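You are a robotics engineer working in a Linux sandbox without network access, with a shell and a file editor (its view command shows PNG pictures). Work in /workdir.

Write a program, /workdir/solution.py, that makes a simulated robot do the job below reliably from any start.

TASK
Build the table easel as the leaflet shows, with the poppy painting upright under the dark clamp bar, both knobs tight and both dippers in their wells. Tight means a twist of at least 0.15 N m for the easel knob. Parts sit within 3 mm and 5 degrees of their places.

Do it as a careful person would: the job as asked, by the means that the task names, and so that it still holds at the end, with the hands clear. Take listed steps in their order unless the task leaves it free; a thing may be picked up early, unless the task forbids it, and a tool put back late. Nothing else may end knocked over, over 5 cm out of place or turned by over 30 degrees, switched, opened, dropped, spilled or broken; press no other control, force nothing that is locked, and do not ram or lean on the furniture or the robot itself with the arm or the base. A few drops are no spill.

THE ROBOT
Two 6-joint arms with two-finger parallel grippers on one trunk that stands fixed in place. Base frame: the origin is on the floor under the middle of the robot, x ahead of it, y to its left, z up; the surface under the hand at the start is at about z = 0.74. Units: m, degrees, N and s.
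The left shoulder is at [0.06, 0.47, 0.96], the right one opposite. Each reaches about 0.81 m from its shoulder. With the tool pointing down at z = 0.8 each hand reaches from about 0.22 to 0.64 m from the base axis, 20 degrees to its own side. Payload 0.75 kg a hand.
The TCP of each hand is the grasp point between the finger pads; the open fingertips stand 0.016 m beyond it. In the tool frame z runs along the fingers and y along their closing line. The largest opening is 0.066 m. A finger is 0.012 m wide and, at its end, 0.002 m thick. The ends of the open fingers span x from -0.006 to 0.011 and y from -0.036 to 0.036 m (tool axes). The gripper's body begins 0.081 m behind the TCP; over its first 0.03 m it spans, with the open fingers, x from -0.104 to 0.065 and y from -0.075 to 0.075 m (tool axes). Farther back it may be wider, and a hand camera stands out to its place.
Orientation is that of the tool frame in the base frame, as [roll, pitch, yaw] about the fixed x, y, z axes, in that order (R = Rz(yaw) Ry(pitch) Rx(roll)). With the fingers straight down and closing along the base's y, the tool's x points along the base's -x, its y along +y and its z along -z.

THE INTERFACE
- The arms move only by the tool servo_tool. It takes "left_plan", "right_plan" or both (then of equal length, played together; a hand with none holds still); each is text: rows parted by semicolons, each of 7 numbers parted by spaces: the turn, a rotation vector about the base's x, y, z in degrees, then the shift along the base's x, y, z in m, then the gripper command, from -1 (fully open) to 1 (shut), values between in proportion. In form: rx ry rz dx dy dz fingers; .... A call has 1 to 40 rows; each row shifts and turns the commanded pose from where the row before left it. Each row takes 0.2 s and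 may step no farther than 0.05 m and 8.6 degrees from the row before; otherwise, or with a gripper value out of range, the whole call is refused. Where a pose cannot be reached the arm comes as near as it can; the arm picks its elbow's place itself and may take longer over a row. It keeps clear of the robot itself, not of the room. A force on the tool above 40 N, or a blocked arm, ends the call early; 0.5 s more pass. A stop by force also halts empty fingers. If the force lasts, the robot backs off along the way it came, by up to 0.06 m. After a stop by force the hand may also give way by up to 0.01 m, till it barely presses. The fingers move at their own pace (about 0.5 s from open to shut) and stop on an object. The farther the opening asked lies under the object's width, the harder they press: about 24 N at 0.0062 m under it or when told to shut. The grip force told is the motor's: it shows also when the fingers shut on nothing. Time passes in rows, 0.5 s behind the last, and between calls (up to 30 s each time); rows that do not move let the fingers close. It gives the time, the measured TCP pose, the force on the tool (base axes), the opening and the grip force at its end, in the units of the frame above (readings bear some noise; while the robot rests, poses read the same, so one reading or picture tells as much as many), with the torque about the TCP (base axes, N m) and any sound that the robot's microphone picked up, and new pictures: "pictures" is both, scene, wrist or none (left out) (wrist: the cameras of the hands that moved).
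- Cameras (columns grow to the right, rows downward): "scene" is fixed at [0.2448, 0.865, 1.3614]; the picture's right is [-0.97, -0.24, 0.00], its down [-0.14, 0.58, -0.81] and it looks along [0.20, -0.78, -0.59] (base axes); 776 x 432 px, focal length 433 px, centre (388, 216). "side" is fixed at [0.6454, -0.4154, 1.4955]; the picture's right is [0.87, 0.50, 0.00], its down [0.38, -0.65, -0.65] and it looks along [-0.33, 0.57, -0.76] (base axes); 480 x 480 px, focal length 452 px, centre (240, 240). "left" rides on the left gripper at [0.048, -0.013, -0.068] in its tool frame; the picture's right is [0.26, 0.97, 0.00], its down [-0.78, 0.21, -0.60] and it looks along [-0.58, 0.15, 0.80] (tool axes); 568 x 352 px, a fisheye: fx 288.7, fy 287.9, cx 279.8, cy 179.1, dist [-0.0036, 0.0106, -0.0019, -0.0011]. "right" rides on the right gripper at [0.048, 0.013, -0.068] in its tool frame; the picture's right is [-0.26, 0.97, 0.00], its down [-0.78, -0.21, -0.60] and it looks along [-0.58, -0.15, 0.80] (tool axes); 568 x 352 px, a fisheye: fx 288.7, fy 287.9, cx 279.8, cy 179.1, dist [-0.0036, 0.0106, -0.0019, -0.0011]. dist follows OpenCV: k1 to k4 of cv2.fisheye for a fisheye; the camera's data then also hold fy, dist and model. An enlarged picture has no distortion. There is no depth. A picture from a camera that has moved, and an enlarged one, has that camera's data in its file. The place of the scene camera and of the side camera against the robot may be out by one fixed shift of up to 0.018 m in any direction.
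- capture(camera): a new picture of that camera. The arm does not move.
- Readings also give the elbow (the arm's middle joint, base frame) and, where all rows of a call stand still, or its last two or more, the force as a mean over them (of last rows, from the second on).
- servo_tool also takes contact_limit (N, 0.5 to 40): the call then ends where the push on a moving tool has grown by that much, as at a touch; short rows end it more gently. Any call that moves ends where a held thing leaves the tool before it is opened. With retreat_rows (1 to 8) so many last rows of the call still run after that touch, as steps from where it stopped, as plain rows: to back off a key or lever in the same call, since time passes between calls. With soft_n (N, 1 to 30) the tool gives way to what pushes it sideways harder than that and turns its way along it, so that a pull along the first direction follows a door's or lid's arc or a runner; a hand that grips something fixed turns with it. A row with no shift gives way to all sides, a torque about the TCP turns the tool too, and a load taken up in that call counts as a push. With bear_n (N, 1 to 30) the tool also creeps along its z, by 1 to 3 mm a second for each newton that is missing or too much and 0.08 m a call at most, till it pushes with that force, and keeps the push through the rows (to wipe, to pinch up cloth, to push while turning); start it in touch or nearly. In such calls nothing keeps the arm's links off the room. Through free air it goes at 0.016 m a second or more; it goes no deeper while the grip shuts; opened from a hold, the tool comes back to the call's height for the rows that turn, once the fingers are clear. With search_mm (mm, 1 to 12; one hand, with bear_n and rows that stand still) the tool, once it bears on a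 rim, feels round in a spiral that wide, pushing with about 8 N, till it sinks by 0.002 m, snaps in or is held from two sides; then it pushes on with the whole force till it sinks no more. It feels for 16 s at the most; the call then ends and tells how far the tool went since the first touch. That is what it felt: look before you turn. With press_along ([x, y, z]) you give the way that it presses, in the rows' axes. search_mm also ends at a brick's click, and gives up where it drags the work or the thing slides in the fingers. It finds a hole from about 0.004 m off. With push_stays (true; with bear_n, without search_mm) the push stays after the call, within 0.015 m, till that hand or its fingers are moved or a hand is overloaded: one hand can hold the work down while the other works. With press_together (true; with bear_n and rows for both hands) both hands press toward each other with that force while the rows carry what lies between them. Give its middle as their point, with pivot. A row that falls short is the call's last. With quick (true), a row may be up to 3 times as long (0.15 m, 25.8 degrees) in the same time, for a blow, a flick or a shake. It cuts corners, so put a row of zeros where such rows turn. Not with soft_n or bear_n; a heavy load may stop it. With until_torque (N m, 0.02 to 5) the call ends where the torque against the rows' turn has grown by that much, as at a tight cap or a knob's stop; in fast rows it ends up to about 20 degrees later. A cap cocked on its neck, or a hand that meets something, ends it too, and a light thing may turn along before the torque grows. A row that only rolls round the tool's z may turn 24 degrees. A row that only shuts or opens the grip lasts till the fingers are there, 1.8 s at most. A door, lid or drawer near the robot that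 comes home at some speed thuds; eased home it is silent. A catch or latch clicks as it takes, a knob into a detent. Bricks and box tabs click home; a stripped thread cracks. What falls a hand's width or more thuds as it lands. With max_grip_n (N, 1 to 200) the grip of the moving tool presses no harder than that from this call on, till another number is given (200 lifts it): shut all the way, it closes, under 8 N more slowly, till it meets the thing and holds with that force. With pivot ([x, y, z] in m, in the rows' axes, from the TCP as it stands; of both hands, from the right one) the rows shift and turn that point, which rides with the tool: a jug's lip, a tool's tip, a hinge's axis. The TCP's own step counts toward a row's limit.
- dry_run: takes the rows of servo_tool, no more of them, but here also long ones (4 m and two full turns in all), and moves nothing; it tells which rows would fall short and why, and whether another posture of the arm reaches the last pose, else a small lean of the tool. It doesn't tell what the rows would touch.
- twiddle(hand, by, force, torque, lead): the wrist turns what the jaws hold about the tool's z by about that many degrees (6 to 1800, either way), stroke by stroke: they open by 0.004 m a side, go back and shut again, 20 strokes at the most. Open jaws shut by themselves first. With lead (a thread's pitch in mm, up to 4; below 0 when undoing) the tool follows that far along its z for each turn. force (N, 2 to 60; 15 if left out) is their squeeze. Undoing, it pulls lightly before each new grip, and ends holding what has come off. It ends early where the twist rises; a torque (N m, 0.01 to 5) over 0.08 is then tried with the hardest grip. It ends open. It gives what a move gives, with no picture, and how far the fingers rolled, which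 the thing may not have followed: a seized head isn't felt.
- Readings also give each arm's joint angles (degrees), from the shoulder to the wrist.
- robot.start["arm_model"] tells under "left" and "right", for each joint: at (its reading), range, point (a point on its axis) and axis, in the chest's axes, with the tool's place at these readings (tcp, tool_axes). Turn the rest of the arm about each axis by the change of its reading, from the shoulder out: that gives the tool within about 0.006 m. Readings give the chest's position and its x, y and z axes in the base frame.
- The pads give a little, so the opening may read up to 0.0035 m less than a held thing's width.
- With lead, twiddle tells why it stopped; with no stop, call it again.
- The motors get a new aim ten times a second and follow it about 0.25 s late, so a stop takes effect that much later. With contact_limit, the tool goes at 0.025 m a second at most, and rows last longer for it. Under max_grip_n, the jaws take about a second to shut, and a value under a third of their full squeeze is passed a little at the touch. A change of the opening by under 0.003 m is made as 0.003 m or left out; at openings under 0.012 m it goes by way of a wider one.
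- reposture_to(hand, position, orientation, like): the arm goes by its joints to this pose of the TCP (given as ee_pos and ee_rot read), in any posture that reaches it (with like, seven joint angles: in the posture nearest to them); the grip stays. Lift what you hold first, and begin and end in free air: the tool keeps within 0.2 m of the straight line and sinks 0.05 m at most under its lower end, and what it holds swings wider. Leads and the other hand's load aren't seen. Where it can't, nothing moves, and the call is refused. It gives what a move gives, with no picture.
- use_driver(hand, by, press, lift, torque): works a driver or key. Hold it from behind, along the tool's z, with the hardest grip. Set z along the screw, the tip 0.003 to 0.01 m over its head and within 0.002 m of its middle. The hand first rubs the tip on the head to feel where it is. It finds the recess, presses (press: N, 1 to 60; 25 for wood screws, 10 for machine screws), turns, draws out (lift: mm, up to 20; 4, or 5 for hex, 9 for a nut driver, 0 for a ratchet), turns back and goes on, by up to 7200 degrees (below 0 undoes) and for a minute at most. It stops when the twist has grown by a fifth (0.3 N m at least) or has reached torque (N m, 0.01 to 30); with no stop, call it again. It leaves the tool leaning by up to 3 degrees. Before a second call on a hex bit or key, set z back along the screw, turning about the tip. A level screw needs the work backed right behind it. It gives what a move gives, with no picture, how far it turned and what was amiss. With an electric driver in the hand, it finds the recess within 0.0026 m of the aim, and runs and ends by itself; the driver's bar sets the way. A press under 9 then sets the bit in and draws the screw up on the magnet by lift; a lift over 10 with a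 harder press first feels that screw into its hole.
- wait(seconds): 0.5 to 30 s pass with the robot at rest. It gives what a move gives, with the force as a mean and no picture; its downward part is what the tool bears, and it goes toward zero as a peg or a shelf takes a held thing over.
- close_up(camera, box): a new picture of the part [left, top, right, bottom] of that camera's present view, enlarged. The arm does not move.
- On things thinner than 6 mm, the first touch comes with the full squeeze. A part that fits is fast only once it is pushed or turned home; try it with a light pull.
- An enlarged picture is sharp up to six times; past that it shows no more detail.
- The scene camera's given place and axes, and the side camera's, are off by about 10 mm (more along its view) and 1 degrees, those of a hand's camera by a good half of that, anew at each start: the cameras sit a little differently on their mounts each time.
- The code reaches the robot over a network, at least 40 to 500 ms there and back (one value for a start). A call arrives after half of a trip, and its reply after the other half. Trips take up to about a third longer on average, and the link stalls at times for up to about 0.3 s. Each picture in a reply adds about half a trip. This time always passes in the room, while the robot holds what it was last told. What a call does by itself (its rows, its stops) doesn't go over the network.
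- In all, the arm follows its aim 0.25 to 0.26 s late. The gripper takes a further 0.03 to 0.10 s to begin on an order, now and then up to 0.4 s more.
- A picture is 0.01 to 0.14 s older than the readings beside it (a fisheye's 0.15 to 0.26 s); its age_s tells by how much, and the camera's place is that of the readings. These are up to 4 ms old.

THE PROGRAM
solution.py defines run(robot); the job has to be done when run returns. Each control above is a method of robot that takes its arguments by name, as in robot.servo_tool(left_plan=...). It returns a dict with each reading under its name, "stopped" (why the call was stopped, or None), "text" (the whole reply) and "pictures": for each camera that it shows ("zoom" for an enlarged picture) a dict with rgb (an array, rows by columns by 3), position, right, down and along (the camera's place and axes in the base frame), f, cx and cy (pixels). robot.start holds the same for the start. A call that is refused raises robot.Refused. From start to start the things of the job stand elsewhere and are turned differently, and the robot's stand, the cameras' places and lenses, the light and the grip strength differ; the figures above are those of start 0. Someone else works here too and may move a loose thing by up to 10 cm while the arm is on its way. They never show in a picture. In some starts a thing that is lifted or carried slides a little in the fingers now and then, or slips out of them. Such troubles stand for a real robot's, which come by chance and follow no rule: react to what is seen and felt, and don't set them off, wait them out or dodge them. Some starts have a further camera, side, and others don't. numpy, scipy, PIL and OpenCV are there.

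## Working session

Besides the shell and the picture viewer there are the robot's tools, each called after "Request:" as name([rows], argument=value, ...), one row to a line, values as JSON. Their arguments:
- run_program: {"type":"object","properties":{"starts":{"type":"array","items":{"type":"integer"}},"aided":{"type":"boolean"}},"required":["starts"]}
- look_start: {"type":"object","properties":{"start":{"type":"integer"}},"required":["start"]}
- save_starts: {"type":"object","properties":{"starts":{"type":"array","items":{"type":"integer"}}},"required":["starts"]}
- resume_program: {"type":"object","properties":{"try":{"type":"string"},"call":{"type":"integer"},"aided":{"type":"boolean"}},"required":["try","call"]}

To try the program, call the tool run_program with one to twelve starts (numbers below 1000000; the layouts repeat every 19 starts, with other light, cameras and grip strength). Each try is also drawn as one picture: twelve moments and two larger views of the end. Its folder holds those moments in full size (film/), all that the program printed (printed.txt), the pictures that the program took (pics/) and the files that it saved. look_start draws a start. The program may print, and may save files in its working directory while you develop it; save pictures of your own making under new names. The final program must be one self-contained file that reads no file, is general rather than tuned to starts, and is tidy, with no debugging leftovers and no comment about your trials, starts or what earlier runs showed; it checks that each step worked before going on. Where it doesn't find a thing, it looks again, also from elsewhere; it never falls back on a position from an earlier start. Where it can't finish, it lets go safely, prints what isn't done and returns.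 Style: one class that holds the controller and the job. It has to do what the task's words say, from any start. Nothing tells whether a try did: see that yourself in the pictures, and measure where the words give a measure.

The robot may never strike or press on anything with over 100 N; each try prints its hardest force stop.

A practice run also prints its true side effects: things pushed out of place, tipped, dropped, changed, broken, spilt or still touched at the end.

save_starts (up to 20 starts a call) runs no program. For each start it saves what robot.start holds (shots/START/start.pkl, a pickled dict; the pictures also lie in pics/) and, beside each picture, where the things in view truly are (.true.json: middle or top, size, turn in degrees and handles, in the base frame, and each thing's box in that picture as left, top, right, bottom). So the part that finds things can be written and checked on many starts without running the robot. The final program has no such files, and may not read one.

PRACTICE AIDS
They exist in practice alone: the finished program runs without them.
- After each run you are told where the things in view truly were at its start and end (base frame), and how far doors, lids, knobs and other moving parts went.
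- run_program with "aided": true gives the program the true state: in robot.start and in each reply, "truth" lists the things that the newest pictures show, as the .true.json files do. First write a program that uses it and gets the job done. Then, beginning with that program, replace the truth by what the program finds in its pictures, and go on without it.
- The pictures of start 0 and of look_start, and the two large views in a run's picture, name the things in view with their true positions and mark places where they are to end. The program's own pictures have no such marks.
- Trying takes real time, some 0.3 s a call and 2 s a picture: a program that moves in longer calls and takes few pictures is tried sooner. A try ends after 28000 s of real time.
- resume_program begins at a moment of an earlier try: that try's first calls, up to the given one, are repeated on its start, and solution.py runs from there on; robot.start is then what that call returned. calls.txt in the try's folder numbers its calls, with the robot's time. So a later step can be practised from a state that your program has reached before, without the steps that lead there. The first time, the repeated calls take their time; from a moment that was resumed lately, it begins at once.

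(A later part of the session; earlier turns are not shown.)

```bash
cd /workdir; ls; wc -l src/*; cat tools/build.sh tools/brief.sh; cat dev/logged.py; cat solution.py
```

```text
dev
old
pics
runs
shots
solution.py
src
start0
tools
view
   167 src/10_geometry.py
   178 src/20_shapes.py
   207 src/30_vision.py
    66 src/35_parts.py
    50 src/40_head.py
   181 src/50_belief.py
    61 src/55_looking.py
   138 src/57_finding.py
   176 src/60_motion.py
   222 src/65_planning.py
   113 src/67_survey.py
   126 src/70_handling.py
   201 src/80_fitting.py
   145 src/90_job.py
  2031 total
#!/bin/bash
cat /workdir/src/[0-9]*.py > /workdir/dev/easel.py
#!/bin/bash
# brief.sh RUN start... : condensed log
r=$1; shift
for k in "$@"; do echo "--- $k"; grep -E "${P:-STEP|pick|lowered|seated|etback|!!|handover|set down|search|strokes|Error|DONE|refit|site|no travel|refused}" /workdir/runs/${r}_start$k/printed.txt | sed -E "s/'//g; s/ +/ /g; s/\(the readings.*//" | cut -c1-${W:-150} | uniq | head -n ${N:-60}; done
from aid import *
import traceback
class Logged(Debug):
    def say(s,*a): print('[%d]'%s.robot.n,*a,flush=True)
    record=None
    def view(s,camera,picture):
        if s.record is not None: s.record.append((camera,picture,{k:v for k,v in s.reply.items() if k not in('pictures','truth')}))
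        return super().view(camera,picture)
    def survey(s):
        s.record=[]; super().survey()
        pickle.dump(dict(start=s.robot.start,views=s.record),open('views.pk','wb')); s.record=None
        s.say('things',' | '.join('%s %.0f %.0f %.0f %.0f'%(n,*apply(s.place(n),MODELS[s.frames[n].kind].middle),heading(s.place(n)[:3,2 if 'post' in n else 0])) for n in s.things()),'LOST',s.lost)
    def seek(s,views,name,kind):
        f=super().seek(views,name,kind); s.found=f; return f
    def relocate(s,views,name):
        r=super().relocate(views,name); f=s.found
        if r: s.say('   found',name,'%.2f'%f.score,'askew'*f.askew,np.round(apply(f.T,MODELS[s.frames[name].kind].middle)),'up',np.round(f.T[2,:3],2),'yaw %.0f'%heading(f.T[:3,2 if 'post' in name else 0]),len(views))
        return r
    def register(s,view,names):
        r=super().register(view,names)
        if not r: s.say('   unregistered',view.camera,view.n)
        return r
    def search(s,views,names):
        s.say('search',names if len(names)<12 else 'all'); super().search(views,names); s.say('searched; lost',s.lost)
    def choose_site(s):
        s.rehearsing=True; s.merits=[]; t=time.process_time(); r=super().choose_site(); s.rehearsing=False
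        s.say('site',r[:2,3].round(),'%.0f'%heading(r[:3,0]),np.round(s.merits,1).tolist(),'cpu %.0f'%(time.process_time()-t)); return r
    rehearsing=False
    def rehearse(s,site,to_beat):
        r=super().rehearse(site,to_beat); s.merits.append(r); return r
    def pick_up(s,plan):
        s.say('pick',plan.name,plan.hand,'skew',plan.skew,'merit %.2f'%plan.merit,plan.grip[:3,3].round(),plan.grip[:3,2])
        return super().pick_up(plan)
    def close_on(s,plan):
        off=untwist(s.relative(plan.name,plan.hand)@plan.grip); super().close_on(plan); s.grip=plan.grip; s.say('  closed',off,'%.1f'%s.arms[plan.hand].opening)
    def relabel(s,name,twin):
        super().relabel(name,twin); s.grip=inverse(twin)@s.grip
    def check_load(s,hand,*a):
        r=super().check_load(hand,*a); n=s.arms[hand].load; s.say('  load',r,untwist(s.relative(n,hand)@s.grip).round(1),'blur %.1f'%s.blur(n,hand),'%.1f'%s.arms[hand].opening); return r
    def glide(s,hand,goal,*a,**k):
        n=s.robot.n; r=super().glide(hand,goal,*a,**k)
        if n==s.robot.n: s.say('      glide refused',hand,step_between(s.place(hand),goal))
        return r
    def travel(s,hand,goal):
        r=super().travel(hand,goal)
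        if not r: s.say('      no travel',hand,s.joints(hand).round(),goal.round(),s.room(hand,np.array([s.joints(hand),goal])).round())
        return r
    def trace(s,name,felt,free):
        if len(felt)>1 or not felt or len(free)<4: s.say('   stroke',s.turned[name],np.round(felt,2).tolist(),'%.2f'%np.median(free),[round(a.opening,1) for a in s.arms.values()])
    def plan_strokes(s,name,seat):
        p=super().plan_strokes(name,seat)
        if not s.rehearsing and p: s.say('  strokes',p.hand,p.stroke,'lean %.0f'%np.degrees(np.arccos(-p.grip[2,2])),'%.2f'%p.merit,s.turned[name])
        return p
    def hand_over(s,giver,plan): s.say('handover',giver,plan.grip[:3,3].round(),plan.grip[:3,2]); return super().hand_over(giver,plan)
    def set_down(s,hand,place): s.say('set down',place[:3,3].round(),'%.0f'%heading(place[:3,0])); return super().set_down(hand,place)
    def refit(s,name,seat): s.say('refit',name); return super().refit(name,seat)
    def inspect(s,hand,name,*a,**k):
        r=super().inspect(hand,name,*a,**k); s.say('  inspect',r,sd(s.doubt(name,HOSTS[s.frames[name].kind]))); return r
    def slide(s,hand,name,seat,height,*a):
        super().slide(hand,name,seat,height,*a); s.say('      slid %.0f'%height,s.error_at(name,seat@shift(z=height)).round(1),s.reply[hand+'_force'])
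    def lower(s,hand,name,seat):
        try: return super().lower(hand,name,seat)
        finally: s.say('  lowered',s.error_at(name,seat).round(1),s.reply[hand+'_force'])
    def check_seated(s,name,seat):
        r=super().check_seated(name,seat); s.say('  seated',r,untwist(inverse(seat)@s.frames[name].T).round(1)); return r
    def go(s,first=0,last=99):
        try:
            for i,(what,step,args) in enumerate(s.steps()):
                if first<=i<=last:
                    s.say('STEP',i,what); ok=s.persist(step,*args,attempts=s.attempts); s.checkpoint('s%d'%i)
                    if not ok: print('NOT DONE',what); break
            else: print('ALL DONE')
            for h in HANDS: s.persist(s.clear,h,attempts=2)
        except Exception: traceback.print_exc(file=sys.stdout)
        s.flush()
        print('\n'*700)
    attempts=4
import sys; sys.path.insert(0,'/workdir/dev')
from logged import *
def run(robot):
    Logged(robot).go()
```

```bash
cd /workdir; cat src/00* 2>/dev/null; cat src/10_geometry.py src/20_shapes.py src/35_parts.py src/40_head.py
```

```text
"""Builds the table easel: posts, ledge, painting, clamp bar, head rail, knobs and dippers.

Lengths are in millimetres and angles in degrees; a pose is a 4 x 4 matrix. A Kalman filter holds
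the poses of the parts and the errors of the arms and cameras. It is fed by laying the edges of the
parts' models on those in the pictures. Grips and paths are planned against the same models.
"""
from collections import defaultdict
from itertools import islice, product
from types import SimpleNamespace as Record

import cv2
import numpy as np
from scipy.ndimage import gaussian_filter1d
from scipy.spatial.transform import Rotation

DEG = np.pi / 180
X, Y, Z = np.eye(3)


# ---------------------------------------------------------------- poses

def unit(v):
    return v / (np.linalg.norm(v, axis=-1, keepdims=True) + 1e-12)


def pose(rotation, place):
    T = np.zeros(np.broadcast_shapes(np.shape(rotation)[:-2], np.shape(place)[:-1]) + (4, 4))
    T[..., :3, :3], T[..., :3, 3], T[..., 3, 3] = rotation, place, 1
    return T


def shift(x=0., y=0., z=0.):
    return pose(np.eye(3), np.stack(np.broadcast_arrays(x, y, z), -1))


def turn(axis, degrees):
    angle = np.asarray(degrees)[..., None, None] * DEG
    K = np.cross(np.eye(3), axis)
    return pose(np.eye(3) + np.sin(angle) * K + (1 - np.cos(angle)) * (K @ K), np.zeros(3))


def turned(rotation_vectors):
    return pose(Rotation.from_rotvec(rotation_vectors, degrees=True).as_matrix(), np.zeros(3))


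def inverse(T):
    back = np.swapaxes(T[..., :3, :3], -1, -2)
    return pose(back, -(back @ T[..., :3, 3:])[..., 0])


def apply(T, points):
    return np.asarray(points) @ np.swapaxes(T[..., :3, :3], -1, -2) + (T[..., None, :3, 3] if T.ndim > 2 else T[:3, 3])


def twist(change):
    """The pose for a rotation vector (degrees) and a shift."""
    return pose(cv2.Rodrigues(np.asarray(change[:3], float) * DEG)[0], change[3:])


def untwist(T):
    return np.r_[Rotation.from_matrix(T[:3, :3]).as_rotvec(degrees=True), T[:3, 3]]


def step_between(A, B):
    """The turn and the shift, in base axes, that lead from pose A to pose B."""
    return untwist(pose(B[:3, :3] @ A[:3, :3].T, B[:3, 3] - A[:3, 3]))


def blend(A, B, share):
    step = step_between(A, B) * share
    return pose(twist(step)[:3, :3] @ A[:3, :3], A[:3, 3] + step[3:])


def adjoint(T):
    """Takes a small twist from the frame T into the frame that T is given in."""
    R = T[:3, :3]
    return np.block([[R, np.zeros((3, 3))], [np.cross(np.eye(3), T[:3, 3]) @ R * DEG, R]])


def spread(turning=0., shifting=0., pivot=(0, 0, 0)):
    """The covariance of a pose that may be off by so much about and along its axes."""
    A = adjoint(shift(*pivot))
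    return A @ np.diag(np.r_[np.broadcast_to(turning, 3), np.broadcast_to(shifting, 3)] ** 2.) @ A.T


def heading(direction):
    return np.arctan2(direction[..., 1], direction[..., 0]) / DEG


def wrap(degrees):
    return (degrees + 180) % 360 - 180


def grid(*axes):
    return [a.ravel() for a in np.meshgrid(*axes, indexing='ij')]


# ---------------------------------------------------------------- arms

HANDS = ('left', 'right')
OTHER = {'left': 'right', 'right': 'left'}
SENSE = {'left': np.array([-1, 1, 1, -1, 1, -1]), 'right': np.ones(6)}
SHOULDER = {'left': shift(60, 470, 960), 'right': shift(60, -470, 960)}
ELBOW_OFFSET, UPPER_ARM, FOREARM, HAND_LENGTH = 60., 300., 300., 199.7
JOINT_LOW = np.array([-90, -70, 20, -171, 12, -171])
JOINT_HIGH = np.array([90, 66, 150, 171, 122, 171])
PARKED = np.array([5., -25, 95, 0, 90, 0])
FULL_OPENING = 66.


def links(hand, q):
    """The poses, from the shoulder, of the upper arm, the forearm, the wrist and the tool."""
    q = np.moveaxis(q * SENSE[hand], -1, 0)
    upper = turn(Z, q[0]) @ turn(Y, q[1])
    fore = upper @ shift(ELBOW_OFFSET, 0, UPPER_ARM) @ turn(Y, q[2])
    wrist = fore @ shift(z=FOREARM) @ turn(Z, q[3]) @ turn(Y, q[4])
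    return upper, fore, wrist, wrist @ turn(Z, q[5]) @ shift(z=HAND_LENGTH)


def joint_twists(hand, q):
    """Columns: the twist, in the shoulder's frame, for one degree of each joint."""
    upper, fore, wrist, _ = links(hand, q)
    axes = np.array([Z, upper[:3, 1], fore[:3, 1], fore[:3, 2], wrist[:3, 1], wrist[:3, 2]]) * SENSE[hand][:, None]
    points = np.array([link[:3, 3] for link in (upper, upper, fore, wrist, wrist, wrist)])
    return np.c_[axes, np.cross(points, axes) * DEG].T


def solve_arm(hand, T):
    """The joint angles for tool poses given from the shoulder, and how far the arm stays from being stretched."""
    wrist = T[..., :3, 3] - HAND_LENGTH * T[..., :3, 2]
    upper, distance = np.hypot(ELBOW_OFFSET, UPPER_ARM), np.linalg.norm(wrist, axis=-1)
    bend = np.arccos(np.clip((distance ** 2 - upper ** 2 - FOREARM ** 2) / (2 * upper * FOREARM), -1, 1))
    pitch = np.arccos(wrist[..., 2] / distance) - np.arctan2(FOREARM * np.sin(bend), upper + FOREARM * np.cos(bend))
    crook = np.arctan2(ELBOW_OFFSET, UPPER_ARM)
    W = turn(Y, -(pitch + bend) / DEG) @ turn(Z, -heading(wrist)) @ T
    q = np.stack([heading(wrist) * DEG, pitch - crook, bend + crook, np.arctan2(W[..., 1, 2], W[..., 0, 2]),
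                  np.arccos(np.clip(W[..., 2, 2], -1, 1)), np.arctan2(W[..., 2, 1], -W[..., 2, 0])], -1)
    return q / DEG * SENSE[hand], upper + FOREARM - distance


def joint_room(q):
    """Degrees left before a joint meets its limit, the wrist straightens or the gripper meets the forearm."""
    folded = JOINT_HIGH[4] + 30 * np.minimum(np.cos(q[..., 5] * DEG), 0) - q[..., 4]
    return np.minimum(np.minimum(q - JOINT_LOW, JOINT_HIGH - q).min(-1), folded)


def dead_band(hand, q):
    """How far the aim of each joint must lie from it before friction lets it move back, and forth."""
    reach = np.hypot(*links(hand, q)[2][:2, 3])
    return -np.array([.15, .7 + .0026 * reach, .7, .12, .35, .1]), np.array([.15, 0, .1, .12, .1, .1])


def read_pose(reply, hand):
    rotation = Rotation.from_euler('xyz', reply[hand + '_ee_rot'], degrees=True).as_matrix()
    return pose(rotation, np.multiply(reply[hand + '_ee_pos'], 1000))


def read_joints(reply, hand):
    """The joint angles of a reply, refined by its tool pose."""
    q = np.delete(np.array(reply[hand + '_joint angles'], float), 2)
    tool = links(hand, q)[3]
    weight = np.array([1, 1, 1, .5, .5, .5])
    J = adjoint(inverse(tool)) @ joint_twists(hand, q) * weight[:, None]
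    miss = untwist(inverse(SHOULDER[hand] @ tool) @ read_pose(reply, hand)) * weight
    return q + np.linalg.solve(J.T @ J + np.eye(6), J.T @ miss)


# ---------------------------------------------------------------- models of the things

ANY, WOOD, BOARD, BLACK = range(4)
TABLE_HEIGHT = 740.
BOARD_TOP, HOLDER_Y = 9., 135.
POST_X, POST_LENGTH, STUD_TIP, SOCKET_DEPTH = 75., 240., 263., 36.
MAST = shift(0, 12.4, 63.1) @ turn(X, -10)    # between the sockets' mouths, z along the posts
WELLS = shift([-35, 35], -74.2, 10)
LEDGE_THICKNESS, PAINTING_HEIGHT, HEAD_THICKNESS = 14., 150., 14.
UNDERSIDE = [(0, k) for k in range(4)]
TOPSIDE = [(1, k) for k in range(4)]


def rectangle(x0, x1, y0, y1, z):
    return np.array([[x0, y0, z], [x1, y0, z], [x1, y1, z], [x0, y1, z]], float)


def square(half, z, x=0):
    return rectangle(x - half, x + half, -half, half, z)


def piece(solids=(), edges=(), tubes=()):
    """Solids have eight corners; an edge has two ends, the normals of its two faces, a bevel and a material."""
    return Record(solids=list(solids), edges=list(edges), tubes=list(tubes))


def joined(pieces):
    return piece(*(sum((getattr(p, key) for p in pieces), []) for key in ('solids', 'edges', 'tubes')))


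def placed(part, T):
    R = T[:3, :3]
    return piece([apply(T, s) for s in part.solids],
                 [(apply(T, a), apply(T, b), R @ m, R @ n, *rest) for a, b, m, n, *rest in part.edges])


def prism(rings, material=WOOD, bevel=0., skip=()):
    """A body through level rectangles. Skip names edges to leave out: (ring, side), or a corner."""
    rings = np.array(rings)
    after = np.roll(rings, -1, 1)
    sides = unit(np.cross(after[:-1] - rings[:-1], rings[1:] - rings[:-1]))
    faces = np.concatenate([[[-Z] * 4], sides, [[Z] * 4]])
    edges = [(rings[i, k], after[i, k], faces[i, k], faces[i + 1, k], bevel, material)
             for i, k in product(range(len(rings)), range(4)) if (i, k) not in skip]
    edges += [(rings[i, k], rings[i + 1, k], sides[i, k - 1], sides[i, k], bevel, material)
              for i, k in product(range(len(sides)), range(4)) if k not in skip]
    return piece(np.concatenate([rings[:-1], rings[1:]], 1), edges)


def block(x0, x1, y0, y1, z0, z1, material=WOOD, bevel=1., skip=()):
    return prism([rectangle(x0, x1, y0, y1, z0), rectangle(x0, x1, y0, y1, z1)], material, bevel, skip)


def bulk(*extent):
    return piece(block(*extent).solids)


def mouth(ring):
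    return piece(edges=[(a, b, Z, unit(np.cross(Z, b - a)), 0., WOOD) for a, b in zip(ring, np.roll(ring, -1, 0))])


def hoop(centre, radius, up, outward, material=WOOD, count=24):
    axes = turn(Z, np.arange(count) * 360 / count)[:, :3, :3]
    return piece(edges=[(centre + radius * R[:, 0] - .01 * R[:, 1], centre + radius * R[:, 0] + .01 * R[:, 1],
                         up * Z, outward * R[:, 0], 0., material) for R in axes])


def tube(radius, z0, z1, material):
    half = (radius - .2) / np.sqrt(2)
    core = np.r_[square(half, z0), square(half, z1)]
    return piece([core, apply(turn(Z, 45), core)], tubes=[(radius, z0, z1, material)])


def finger(side):
    def ring(x0, x1, y0, y1, z):
        return rectangle(x0, x1, *sorted([side * y0, side * y1]), z)
    return [prism([ring(-19.1, 18.5, 5, 23.9, -34), ring(-1.45, 8.5, 0, 1.6, 16)], BLACK, skip=UNDERSIDE),
            piece([np.r_[ring(-31, 32, 5, 26, -48), ring(-22, 21, 4, 23, -34.5)],
                   np.r_[ring(-31, 32, 5, 26, -74), ring(-31, 32, 5, 26, -48)]])]


def palm(side):
    return [bulk(-35, 35, -77, 77, -103, -74), bulk(-35, 20, -22, 22, -142, -103), bulk(-116, -35, -23, 23, -142, -98),
            bulk(20, 70, 13 * side - 14, 13 * side + 14, -103, -69), bulk(-30, 30, -30, 30, -225, -142)]


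def easel_base():
    parts = [block(-91, 91, -105, -44.2, 2, 22, bevel=0),
             block(-59, 59, 71.7, 97.8, 2, 17.5, skip=[(0, 1), (0, 3), (1, 1), (1, 3), 0, 1, 2, 3])]
    for side, well in zip((-1, 1), WELLS):
        socket = joined([block(-15.6, 15.6, -15.6, 15.6, -50, 0), mouth(square(8.15, 0))])
        parts += [block(POST_X * side - 16, POST_X * side + 16, -44.2, 104.6, 2, 22, skip=[(0, 0), (1, 0), 0, 1]),
                  hoop(np.r_[well[:2, 3], 22], 21.55, 1, -1), placed(socket, MAST @ shift(POST_X * side))]
    return parts


def model(pieces):
    """Joins the pieces and spreads sample points over their edges."""
    whole, samples = joined(pieces), []
    for a, b, m, n, bevel, material in whole.edges:
        length = np.linalg.norm(b - a)
        count = int(np.clip(np.sqrt(length), 1, 24))
        samples += [np.r_[a + (b - a) * (k + .75) / (count + .5), (b - a) / length, m, n, bevel, material]
                    for k in range(count)]
    half = np.ptp(whole.solids, axis=(0, 1)) / 2
    corners = np.array(samples)[:, :3] if samples else np.concatenate(whole.solids)
    return Record(samples=np.reshape(samples, (-1, 14)), tubes=whole.tubes, solids=np.array(whole.solids),
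                  middle=(corners.min(0) + corners.max(0)) / 2, radii=np.hypot(np.roll(half, 1), np.roll(half, 2)))


SLAB = block(-120, 120, -160, 160, 2, BOARD_TOP, BOARD)
MODELS = {kind: model(pieces) for kind, pieces in {
    'base': easel_base(),
    'post': [prism([square(6, 0), square(8, 4), square(8, 235), square(5.5, POST_LENGTH)]), tube(3, 241, 257, ANY)],
    'ledge': [block(-110, 110, -30, 16.2, 0, LEDGE_THICKNESS, skip=[(1, 0)]),
              block(-110, 110, -30, -16.2, LEDGE_THICKNESS, 21.8, skip=UNDERSIDE),
              mouth(square(8.7, LEDGE_THICKNESS, -POST_X)), mouth(square(8.7, LEDGE_THICKNESS, POST_X))],
    'painting': [block(-100, 100, -2, 2, 0, PAINTING_HEIGHT, ANY, 0)],
    'clamp bar': [block(-95, 95, -24, 16.2, 0, 19.8), block(-25, 25, -24, -16, -7, 0, skip=TOPSIDE),
                  mouth(square(8.7, 19.8, -POST_X)), mouth(square(8.7, 19.8, POST_X))],
    'head rail': [block(-92, 92, -12, 12, 0, HEAD_THICKNESS)]
    + [hoop(np.array([x, 0, HEAD_THICKNESS]), 3.75, 1, -1, count=12) for x in (-POST_X, POST_X)],
    'knob': [tube(13.8, 1.7, 17.2, BLACK), hoop(1.7 * Z, 13.8, -1, 1, BLACK), hoop(17.2 * Z, 13.8, 1, 1, BLACK),
             bulk(-5, 5, -5, 5, 0, 1.7)],
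    'dipper': [tube(20, 0, 38, ANY), hoop(0 * Z, 20, -1, 1, ANY), hoop(39.5 * Z, 21, 1, 1, ANY)],
    'left board': [SLAB] + [block(-110, 49, y - 5.2, y + 5.2, BOARD_TOP, 25.2, skip=UNDERSIDE) for y in (-60, 60)],
    'right board': [SLAB, block(-50, 50, 122.6, 147.4, BOARD_TOP, 39, skip=UNDERSIDE)]
    + [block(x - 5.2, x + 5.2, -65.2, 59.6, BOARD_TOP, 25.2, skip=UNDERSIDE) for x in (-40, 40)],
    'finger+': finger(1), 'finger-': finger(-1), 'left palm': palm(-1), 'right palm': palm(1),
    'upper arm': [bulk(-30, 30, -35, 35, -30, UPPER_ARM + 25), bulk(-30, 90, -35, 35, UPPER_ARM - 30, UPPER_ARM + 30)],
    'forearm': [bulk(-25, 25, -35, 35, -25, FOREARM + 20)],
}.items()}


# ---------------------------------------------------------------- solids

FACES = np.array([[0, 3, 2, 1], [4, 5, 6, 7], [0, 1, 5, 4], [1, 2, 6, 5], [2, 3, 7, 6], [3, 0, 4, 7]])
EDGES = np.array([[0, 1], [1, 2], [0, 4], [2, 6]])


def carried(T, solids):
    """The solids at one pose or at many."""
    return apply(T, solids.reshape(-1, 3)).reshape(T.shape[:-2] + solids.shape)


def face_normals(solids):
    corners = solids[:, FACES]
    return unit(np.cross(corners[:, :, 2] - corners[:, :, 0], corners[:, :, 3] - corners[:, :, 1]))


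def hidden(points, eye, solids):
    """Which points a solid hides from the eye. One that the eye lies in or on hides nothing."""
    normals = face_normals(solids)
    levels = (normals * solids[:, FACES[:, 0]]).sum(-1)
    near = (points @ normals.reshape(-1, 3).T).reshape(len(points), -1, 6) - levels
    far = normals @ eye - levels
    share = near / np.where(np.abs(near - far) < 1e-9, 1e-9, near - far)
    enter = np.where(near > 0, np.where(far > 0, 2, share), 0).max(-1)
    leave = np.where((near <= 0) & (far > 0), share, 1).min(-1)
    return ((enter < leave) & (far.max(-1) > 12)).any(-1)


def clearance(moving, fixed, enough=30.):
    """For each set of moving solids, their least gap to the fixed ones; below zero where they overlap."""
    low, high = moving.min(2)[:, :, None], moving.max(2)[:, :, None]
    apart = np.maximum(fixed.min(1) - high, low - fixed.max(1)).max(-1)
    gaps, pairs = np.full(len(moving), enough), np.argwhere(apart < enough)
    for start in range(0, len(pairs), 2000):
        case, i, j = pairs[start:start + 2000].T
        A, B = moving[case, i], fixed[j]
        a, b = (S[:, EDGES[:, 1]] - S[:, EDGES[:, 0]] for S in (A, B))
        axes = np.concatenate([face_normals(A), face_normals(B), unit(np.cross(a[:, :, None], b[:, None])).reshape(-1, 16, 3)], 1)
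        a, b = A @ axes.transpose(0, 2, 1), B @ axes.transpose(0, 2, 1)
        gap = np.maximum(a.min(1) - b.max(1), b.min(1) - a.max(1))
        np.minimum.at(gaps, case, np.where(np.abs(axes).sum(-1) > .9, gap, -np.inf).max(1))
    return gaps


# ---------------------------------------------------------------- how each part is held and where it goes

def pinches(width, cost, x=0., y=0., z=0., facing=(0, 180), tilt=0., depth=12.):
    """Tool poses in a part's frame, for all combinations of the values. The fingertips reach depth past the
    point and close along the y axis, turned by facing about z; the tool leans by tilt about the closing line."""
    x, y, z, facing, tilt, depth = grid(*map(np.atleast_1d, (x, y, z, facing, tilt, depth)))
    poses = shift(x, y, z) @ turn(Z, facing) @ turn(Y, tilt) @ turn(X, 180) @ shift(-3, 0, depth - 16)
    return Record(poses=poses, widths=np.full(len(x), float(width)), costs=cost(Record(x=x, y=y, z=z, tilt=abs(tilt))) + 0 * x)


def part(*grips, twins=(0,), entry=0., engaged=25., skews=(0,)):
    """Twins are the turns about z that leave a part the same. Entry is the height over its seat at which it starts to
    go in; from engaged on it may be let go. Skews are the angles by which the fingers may be out of square with it."""
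    return Record(**{key: np.concatenate([getattr(g, key) for g in grips]) for key in ('poses', 'widths', 'costs')},
                  twins=turn(Z, twins), entry=entry, engaged=engaged, skews=skews)


def skewed(degrees):
    return shift(z=10) @ turn(X, degrees) @ shift(z=-10)


def tails(tools):
    """A point behind each tool pose, by which grips are told apart."""
    return tools[..., :3, 3] - 100 * tools[..., :3, 2]


AROUND = np.arange(24) * 15
LEANS = np.arange(-60, 61, 10)
STUD_START = POST_LENGTH - SOCKET_DEPTH
STUD_END = STUD_TIP - SOCKET_DEPTH
CLAMP_LEVEL = LEDGE_THICKNESS + PAINTING_HEIGHT

PARTS = {
    'base': part(pinches(32, lambda g: g.tilt / 100, x=[-POST_X, POST_X], y=-24, z=14, facing=[90, 270], tilt=LEANS, depth=8),
                 pinches(60.8, lambda g: g.tilt / 100, y=-74.6, z=14, tilt=LEANS, depth=8)),
    'post': part(pinches(16, lambda g: abs(g.z - 125) / 100, z=[100, 125, 150, 175], facing=0,
                         tilt=[sign * t for sign in (1, -1) for t in range(40, 121, 10)], depth=10),
                 twins=(0, 90, 180, 270), entry=SOCKET_DEPTH),
    'ledge': part(pinches(46.2, lambda g: abs(g.x) / 200, x=[-102, -92, -50, -25, 0, 25, 50, 92, 102], y=-6.9, z=8, tilt=LEANS, depth=8),
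                  entry=STUD_END),
    'painting': part(pinches(4, lambda g: abs(g.x) / 150, x=np.arange(-45, 46, 15), z=140, tilt=LEANS, depth=10),
                     *(pinches(4, lambda g: .4, x=96 * side, z=[65, 90, 115], facing=facing, depth=7,
                               tilt=np.arange(30, 111, 10) * side * (1 if facing == 0 else -1))
                       for side, facing in product((1, -1), (0, 180))),
                     entry=10, engaged=5, skews=(0, -10, 10, -18, 18, -26, 26)),
    'clamp bar': part(pinches(40.2, lambda g: abs(g.x) / 200 + (g.z - 11) / 20, x=np.arange(-84, 85, 21), y=-3.9, z=[11, 17], tilt=LEANS, depth=8),
                      entry=STUD_END - CLAMP_LEVEL, skews=(0, -10, 10, -20, 20)),
    'head rail': part(pinches(24, lambda g: abs(g.x) / 200, x=np.arange(-80, 81, 20), z=8, facing=0, tilt=LEANS, depth=6),
                      twins=(0, 180), entry=STUD_END - STUD_START, engaged=14),
    'knob': part(pinches(27.6, lambda g: g.tilt / 80, z=15, facing=0, tilt=LEANS[2:-2], depth=11.5),
                 pinches(27.6, lambda g: .8, z=12, facing=0, tilt=[-90, -70, -50, -45, -40, 40, 45, 50, 70, 90], depth=6.5),
                 twins=AROUND, entry=STUD_END - STUD_START - HEAD_THICKNESS),
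    'dipper': part(pinches(40, lambda g: g.tilt / 100, z=30, facing=0, tilt=LEANS, depth=9), twins=AROUND, entry=12, engaged=8),
}
SEATS = {
    'post': MAST @ shift([POST_X, -POST_X], 0, -SOCKET_DEPTH),
    'ledge': MAST[None],
    'painting': MAST @ shift(0, [-11.5], LEDGE_THICKNESS),
    'clamp bar': MAST @ shift(z=[CLAMP_LEVEL]),
    'head rail': MAST @ shift(z=[STUD_START]),
    'knob': MAST @ shift([POST_X, -POST_X], 0, STUD_START + HEAD_THICKNESS),
    'dipper': WELLS,
}
HOSTS = {kind: 'base' if kind in ('post', 'dipper') else 'mast' for kind in SEATS}


# ---------------------------------------------------------------- the job

VIEW_NOISE = spread(.05, .1)
DRIFT = spread(.12, .4)
FITS = .6
MAST_PLAY = spread([.6, .4, .4], .2, MAST[:3, 3])
NUDGED, SHOVED = spread([0, 0, .8], [2, 2, 0]), spread([0, 0, 4], [10, 10, 0])
BACK_OFF, LIFT, HOVER, GAP = 50., 45., 18., 10.
TOLERANCE = np.array([5, 5, 5, 3, 3, 3])
HANDOVER_COST, RELAY_COST = 1.3, 2.5
THREAD_RISE, THREAD_TURN, FIRST_STROKE, TIGHT = 6., 2160., 105., .2
FURNITURE = np.concatenate([bulk(-300, 170, -900, 900, 0, 880).solids, bulk(170, 1100, -1200, 900, 0, TABLE_HEIGHT).solids])
FLOOR = np.array(bulk(-400, 400, -400, 400, -20, 0).solids)
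LOW_AIR = np.array(bulk(170, 1100, -900, 900, 0, TABLE_HEIGHT + 180).solids)
SOUGHT = (*BOARDS, 'painting', 'ledge', 'clamp bar', 'post 1', 'post 2', 'head rail', 'dipper 1', 'dipper 2', 'knob 1', 'knob 2')


def require(condition, complaint):
    if not condition:
        raise RuntimeError(complaint)


class EaselBuilder:
    """Holds what is believed about the scene, the control of the arms and the steps of the job."""

    def __init__(self, robot):
        self.robot = robot
        self.random = np.random.default_rng(0)
        self.frames, self.covariance = {}, np.zeros((0, 0))
        self.lost, self.turned, self.tried = set(), {}, defaultdict(list)
        self.arms, self.lenses, self.tints = {}, dict(robot.start['pictures']), {}
        self.keep_out, self.areas, self.site = FURNITURE, None, None
        self.add('table', None, shift(z=TABLE_HEIGHT), spread([.1, .1, 0], [0, 0, 2]))
        for hand in HANDS:
            start = read_pose(robot.start, hand)
            read = read_joints(robot.start, hand)
            self.arms[hand] = Record(offsets=np.zeros(6), read=read, aim=read + dead_band(hand, read)[0], load=None,
                                     width=0., opening=FULL_OPENING, asked=FULL_OPENING)
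            self.add(hand + ' shoulder', None, SHOULDER[hand], spread(.4, 5))
            self.add(hand + ' flange', hand + ' shoulder', np.eye(4), spread(1.2, 2.5))
            self.add(hand + ' drift', hand + ' flange', np.eye(4), DRIFT)
            self.add(hand, hand + ' drift', np.eye(4), spread(.3, 1), hand + ' palm')
            self.add(hand + ' camera', hand, inverse(start) @ camera_pose(self.lenses[hand]), spread(.5, 4))
            for finger_name in ('finger+', 'finger-'):
                self.add(f'{hand} {finger_name}', hand, np.eye(4), spread(0, [0, .2, 0]), finger_name)
        self.fixed_cameras = [name for name in self.lenses if name not in HANDS]
        for name in self.fixed_cameras:
            self.add(name + ' camera', None, camera_pose(self.lenses[name]), spread(.8, [12, 12, 18]))
        self.note(robot.start)
```

```bash
cd /workdir; cat src/50_belief.py src/55_looking.py
```

```text
    # ------------------------------------------------------------ belief

    def add(self, name, parent, T, doubt, kind=None):
        """Enters a frame, or enters it anew, with an error that is independent of all others."""
        if name in self.frames:
            slot, kind = self.frames[name].slot, kind or self.frames[name].kind
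        else:
            slot = slice(len(self.covariance), len(self.covariance) + 6)
            self.covariance = np.pad(self.covariance, (0, 6))
        self.frames[name] = Record(parent=parent, T=T, slot=slot, kind=kind)
        self.covariance[slot] = self.covariance[:, slot] = 0
        self.covariance[slot, slot] = doubt

    def lineage(self, name):
        return [name] + self.lineage(self.frames[name].parent) if name else []

    def place(self, name):
        frame = self.frames[name]
        return self.place(frame.parent) @ frame.T if frame.parent else frame.T

    def relative(self, name, origin):
        return inverse(self.place(origin)) @ self.place(name)

    def joints(self, hand):
        return self.arms[hand].read + self.arms[hand].offsets

    def sensitivity(self, name, origin):
        """How the errors of all frames move one frame, in its own axes, against another."""
        J = np.zeros((6, len(self.covariance)))
        ours, theirs = set(self.lineage(name)), set(self.lineage(origin))
        for link in ours ^ theirs:
            frame = self.frames[link]
            if link.endswith('flange'):
                hand = link.split()[0]
                moves = adjoint(self.place(frame.parent)) @ joint_twists(hand, self.joints(hand))
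            else:
                moves = adjoint(self.place(link))
            J[:, frame.slot] = moves if link in ours else -moves
        return adjoint(inverse(self.place(name))) @ J

    def doubt(self, name, origin):
        J = self.sensitivity(name, origin)
        return J @ self.covariance @ J.T

    def blur(self, name, origin):
        """How far (one standard deviation) a corner of the thing may be from where it is believed to be."""
        corners = MODELS[self.frames[name].kind].solids.reshape(-1, 1, 3)
        J = np.concatenate([np.cross(np.eye(3), corners) * DEG, np.eye(3) + 0 * corners], 1)
        return np.sqrt(np.einsum('nik,ij,njk->n', J, self.doubt(name, origin), J).max())

    def loosen(self, name, doubt):
        slot = self.frames[name].slot
        self.covariance[slot, slot] += doubt

    def attach(self, name, parent, doubt):
        """From now on the frame moves with another parent."""
        frame, J = self.frames[name], self.sensitivity(name, parent)
        frame.T, frame.parent = self.relative(name, parent), parent
        self.covariance[frame.slot] = J @ self.covariance
        self.covariance[:, frame.slot] = self.covariance @ J.T
        self.loosen(name, doubt)

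    def relabel(self, name, twin):
        """Turns the frame of a thing into that of one of its twins."""
        frame, A = self.frames[name], adjoint(inverse(twin))
        frame.T = frame.T @ twin
        self.covariance[frame.slot] = A @ self.covariance[frame.slot]
        self.covariance[:, frame.slot] = self.covariance[:, frame.slot] @ A.T

    def remember(self):
        return (self.covariance.copy(), {name: frame.T for name, frame in self.frames.items()},
                {hand: arm.offsets for hand, arm in self.arms.items()})

    def restore(self, memory, correction=None):
        """Goes back to a remembered belief, with or without a correction of its errors."""
        self.covariance, poses, offsets = memory[0].copy(), *memory[1:]
        correction = np.zeros(len(self.covariance)) if correction is None else correction
        for name, frame in self.frames.items():
            frame.T = poses[name] @ twist(correction[frame.slot])
        for hand, arm in self.arms.items():
            flange = self.frames[hand + ' flange']
            arm.offsets = offsets[hand] + correction[flange.slot]
            flange.T = links(hand, self.joints(hand))[3]

    def measure(self, name, origin, error, noise):
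        """Takes in that a frame, seen from another, is off by this twist, give or take the noise."""
        J = self.sensitivity(name, origin)
        gain = self.covariance @ J.T @ np.linalg.inv(J @ self.covariance @ J.T + noise)
        self.restore(self.remember(), gain @ error)
        self.covariance -= gain @ J @ self.covariance

    def note(self, reply):
        """Takes over the readings of a reply. What was known of a hand's drift fades as it moves."""
        self.reply = reply
        for hand, arm in self.arms.items():
            before, arm.read = arm.read, read_joints(reply, hand)
            arm.opening = reply[hand + '_gripper_width'] * 1000
            self.frames[hand + ' flange'].T = links(hand, self.joints(hand))[3]
            self.frames[hand + ' finger+'].T = shift(y=arm.opening / 2)
            self.frames[hand + ' finger-'].T = shift(y=-arm.opening / 2)
            drift, kept = self.frames[hand + ' drift'], np.exp(-np.abs(arm.read - before).max() / 40)
            drift.T = twist(untwist(drift.T) * kept)
            self.covariance[drift.slot] *= kept
            self.covariance[:, drift.slot] *= kept
            self.loosen(hand + ' drift', DRIFT * (1 - kept ** 2))
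        return reply

    def things(self, on='table'):
        """The things at known places that stand on the table, or those of the easel."""
        return [name for name, frame in self.frames.items() if frame.kind and on in self.lineage(name) and name not in self.lost]

    def named(self, kind, parents):
        return [name for name, frame in self.frames.items() if frame.kind == kind and frame.parent in parents and name not in self.lost]

    def solids(self, name):
        return carried(self.place(name), MODELS[self.frames[name].kind].solids)

    def arm_solids(self, hand, q):
        upper, fore = (self.place(hand + ' shoulder') @ T for T in links(hand, q)[:2])
        return np.concatenate([carried(upper, MODELS['upper arm'].solids), carried(fore, MODELS['forearm'].solids)], -3)

    def all_solids(self, but=()):
        things = [self.solids(name) for name, frame in self.frames.items() if frame.kind and name not in but]
        return np.concatenate(things + [self.arm_solids(hand, self.joints(hand)) for hand in HANDS if hand not in but])

    # ------------------------------------------------------------ seeing

    def view(self, camera, picture):
        if camera not in self.tints:
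            self.tints[camera] = table_tint(self.lenses[camera])
        return Record(camera=camera, frame=camera + ' camera', picture=picture, tones=colours(picture) - self.tints[camera])

    def outline_in(self, view, name, nudge=np.zeros(6)):
        body, back = MODELS[self.frames[name].kind], inverse(self.place(name) @ twist(nudge))
        blockers = np.concatenate([body.solids, carried(back, self.all_solids(but=[name]))])
        return outline(body, view.picture, back @ self.place(view.frame), blockers)

    def align(self, view, name, need=FITS):
        """Corrects the belief so that the thing's edges lie on those of the view, if enough of them can.
        Gives the share of its edge points that fit, or None if too few are in view."""
        memory, J = self.remember(), self.sensitivity(name, view.frame)
        root = np.linalg.cholesky(J @ self.covariance @ J.T + VIEW_NOISE)
        whiten = np.linalg.inv(root).T
        gain, guess, reach, share = self.covariance @ J.T @ whiten, np.zeros(6), None, None
        for stage in range(5):
            line = self.outline_in(view, name, VIEW_NOISE @ whiten @ guess)
            if len(line.uv) < 12:
                share = share and 0.
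                break
            slopes, tries = line.slopes @ root, guess[None]
            if reach is None:
                reach = max(2.5 * np.percentile(np.linalg.norm(slopes, axis=1) / line.scale, 80), 2.5)
                tries = np.r_[tries, self.random.normal(size=(int(min(4 * reach, 60)), 6))]
                need += .15 * ramp(reach, 6, 20)
            found = edges_across(view.tones, line, int(np.clip(reach * np.median(line.scale), 4, 120)))
            widths = np.geomspace(reach / (3 if stage else 5), max(reach / 10, .25), 9)
            guess, rest, fits = pull_onto_edges(slopes, line.scale, *found, guess, tries, widths)
            self.restore(memory, gain @ guess)
            share = fits.mean()
            if reach < 2:
                break
            reach = np.clip(reach / 3.5, 1.2, 25 / 2 ** stage)
        if share and share >= need and guess @ guess < 36:
            self.covariance -= gain @ (np.eye(6) - rest) @ gain.T
            return share
        self.restore(memory)
        return share and min(share, need - .01)


    def follow_up(self, view, name, doubt, carrier=None):
        """Aligns a thing. Unless it fits well, it is also sought as if it, or its carrier, had moved by about the doubt."""
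        before = self.remember()
        near, after = self.align(view, name) or 0, self.remember()
        if near < .85:
            self.restore(before)
            self.loosen(carrier or name, doubt)
            if (self.align(view, name) or 0) >= max(near + .1, .7):
                return True
            self.restore(after)
        return near >= FITS

    def edge_points(self, name, near=None, radius=np.inf):
        """Points just off the thing's edges, in the world."""
        samples = MODELS[self.frames[name].kind].samples
        points = apply(self.place(name), samples[:, :3] + .5 * (samples[:, 6:9] + samples[:, 9:12]))
        return points if near is None else points[np.linalg.norm(points - near, axis=1) < radius]

    def shown(self, camera, points, eye=None, solids=None):
        eye = self.place(camera + ' camera') if eye is None else eye
        solids = self.all_solids() if solids is None else solids
        return in_frame(self.lenses[camera], apply(inverse(eye), points)) & ~hidden(points, eye[:3, 3], solids)

    def snap(self, camera, points=None, border=15):
        """A picture, enlarged round the points if they fill only a part of it. None if they are not in view."""
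        lens, box = self.lenses[camera], None
        if points is not None:
            seen = apply(inverse(self.place(camera + ' camera')), points[self.shown(camera, points)])
            if len(seen) < 8:
                return None
            uv, size = pixels(lens, seen), np.array(lens['rgb'].shape[1::-1])
            half = np.maximum(np.ptp(uv, axis=0) / 2 + border * lens['f'] / np.linalg.norm(seen, axis=1).mean(), 30)
            middle = (uv.min(0) + uv.max(0)) / 2
            if (half / size).max() < .3:
                box = [int(side) for side in (*np.maximum(middle - half, 0), *np.minimum(middle + half, size))]
        self.note(self.robot.wait(seconds=.5))
        for hand in HANDS:
            self.check_hold(hand)
        reply = self.robot.close_up(camera=camera, box=box) if box else self.robot.capture(camera=camera)
        return self.view(camera, reply['pictures']['zoom' if box else camera])

    def sight(self, hand, name, doubt, carrier=None):
        """Follows a thing up with a hand's camera and, if that leaves it in doubt, with the fixed ones."""
        seen = False
        for camera in (hand, *self.fixed_cameras):
            view = self.snap(camera, None if camera == hand else self.edge_points(name), 40)
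            seen |= bool(view) and self.follow_up(view, name, doubt, carrier)
            if seen and self.blur(name, hand) < 8:
                break
        return seen

    def find_lookout(self, hand, groups, across=None, avoid=None, distance=(200, 330), pitch=(100, 175), eagerness=1.):
        """A posture from which the hand's camera sees each group of points, at right angles to across if given."""
        points, count = np.concatenate(groups), 3000
        aims = turn(Z, self.random.uniform(0, 360, count)) @ turn(Y, self.random.uniform(*pitch, count))
        eyes = (shift(*(points.min(0) + points.max(0)) / 2) @ aims @ shift(z=-self.random.uniform(*distance, count))
                @ turn(Z, self.random.uniform(0, 360, count)) @ turn(X, self.random.uniform(-18, 5, count)))
        q, margin = self.postures(hand, eyes @ self.relative(hand, hand + ' camera'))
        cost = eagerness * np.abs(q - self.joints(hand)) @ [2, 2, 2, 1, 1, .5] / 600 + self.random.uniform(0, .1, count)
        if across is not None:
            cost += (eyes[:, :3, 2] @ across) ** 2
        best = [i for i in np.argsort(cost) if margin[i] > 10][:120]
        best = np.array(best, int)[self.room(hand, q[best], avoid=avoid) > 22][:40]
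        others, own = self.all_solids(but=self.own_frames(hand)), self.hand_solids(hand)
        for i in best:
            solids = np.concatenate([others, carried(eyes[i] @ self.relative(hand, hand + ' camera'), own)])
            cost[i] -= sum(np.sqrt(self.shown(hand, group[::1 + len(group) // 40], eyes[i], solids).mean())
                           for group in groups) * 3 / len(groups)
        return q[best[np.argsort(cost[best])]]

    def go_look(self, hand, groups, **wishes):
        return any(self.travel(hand, q) for q in self.find_lookout(hand, groups, **wishes)[:3])
```

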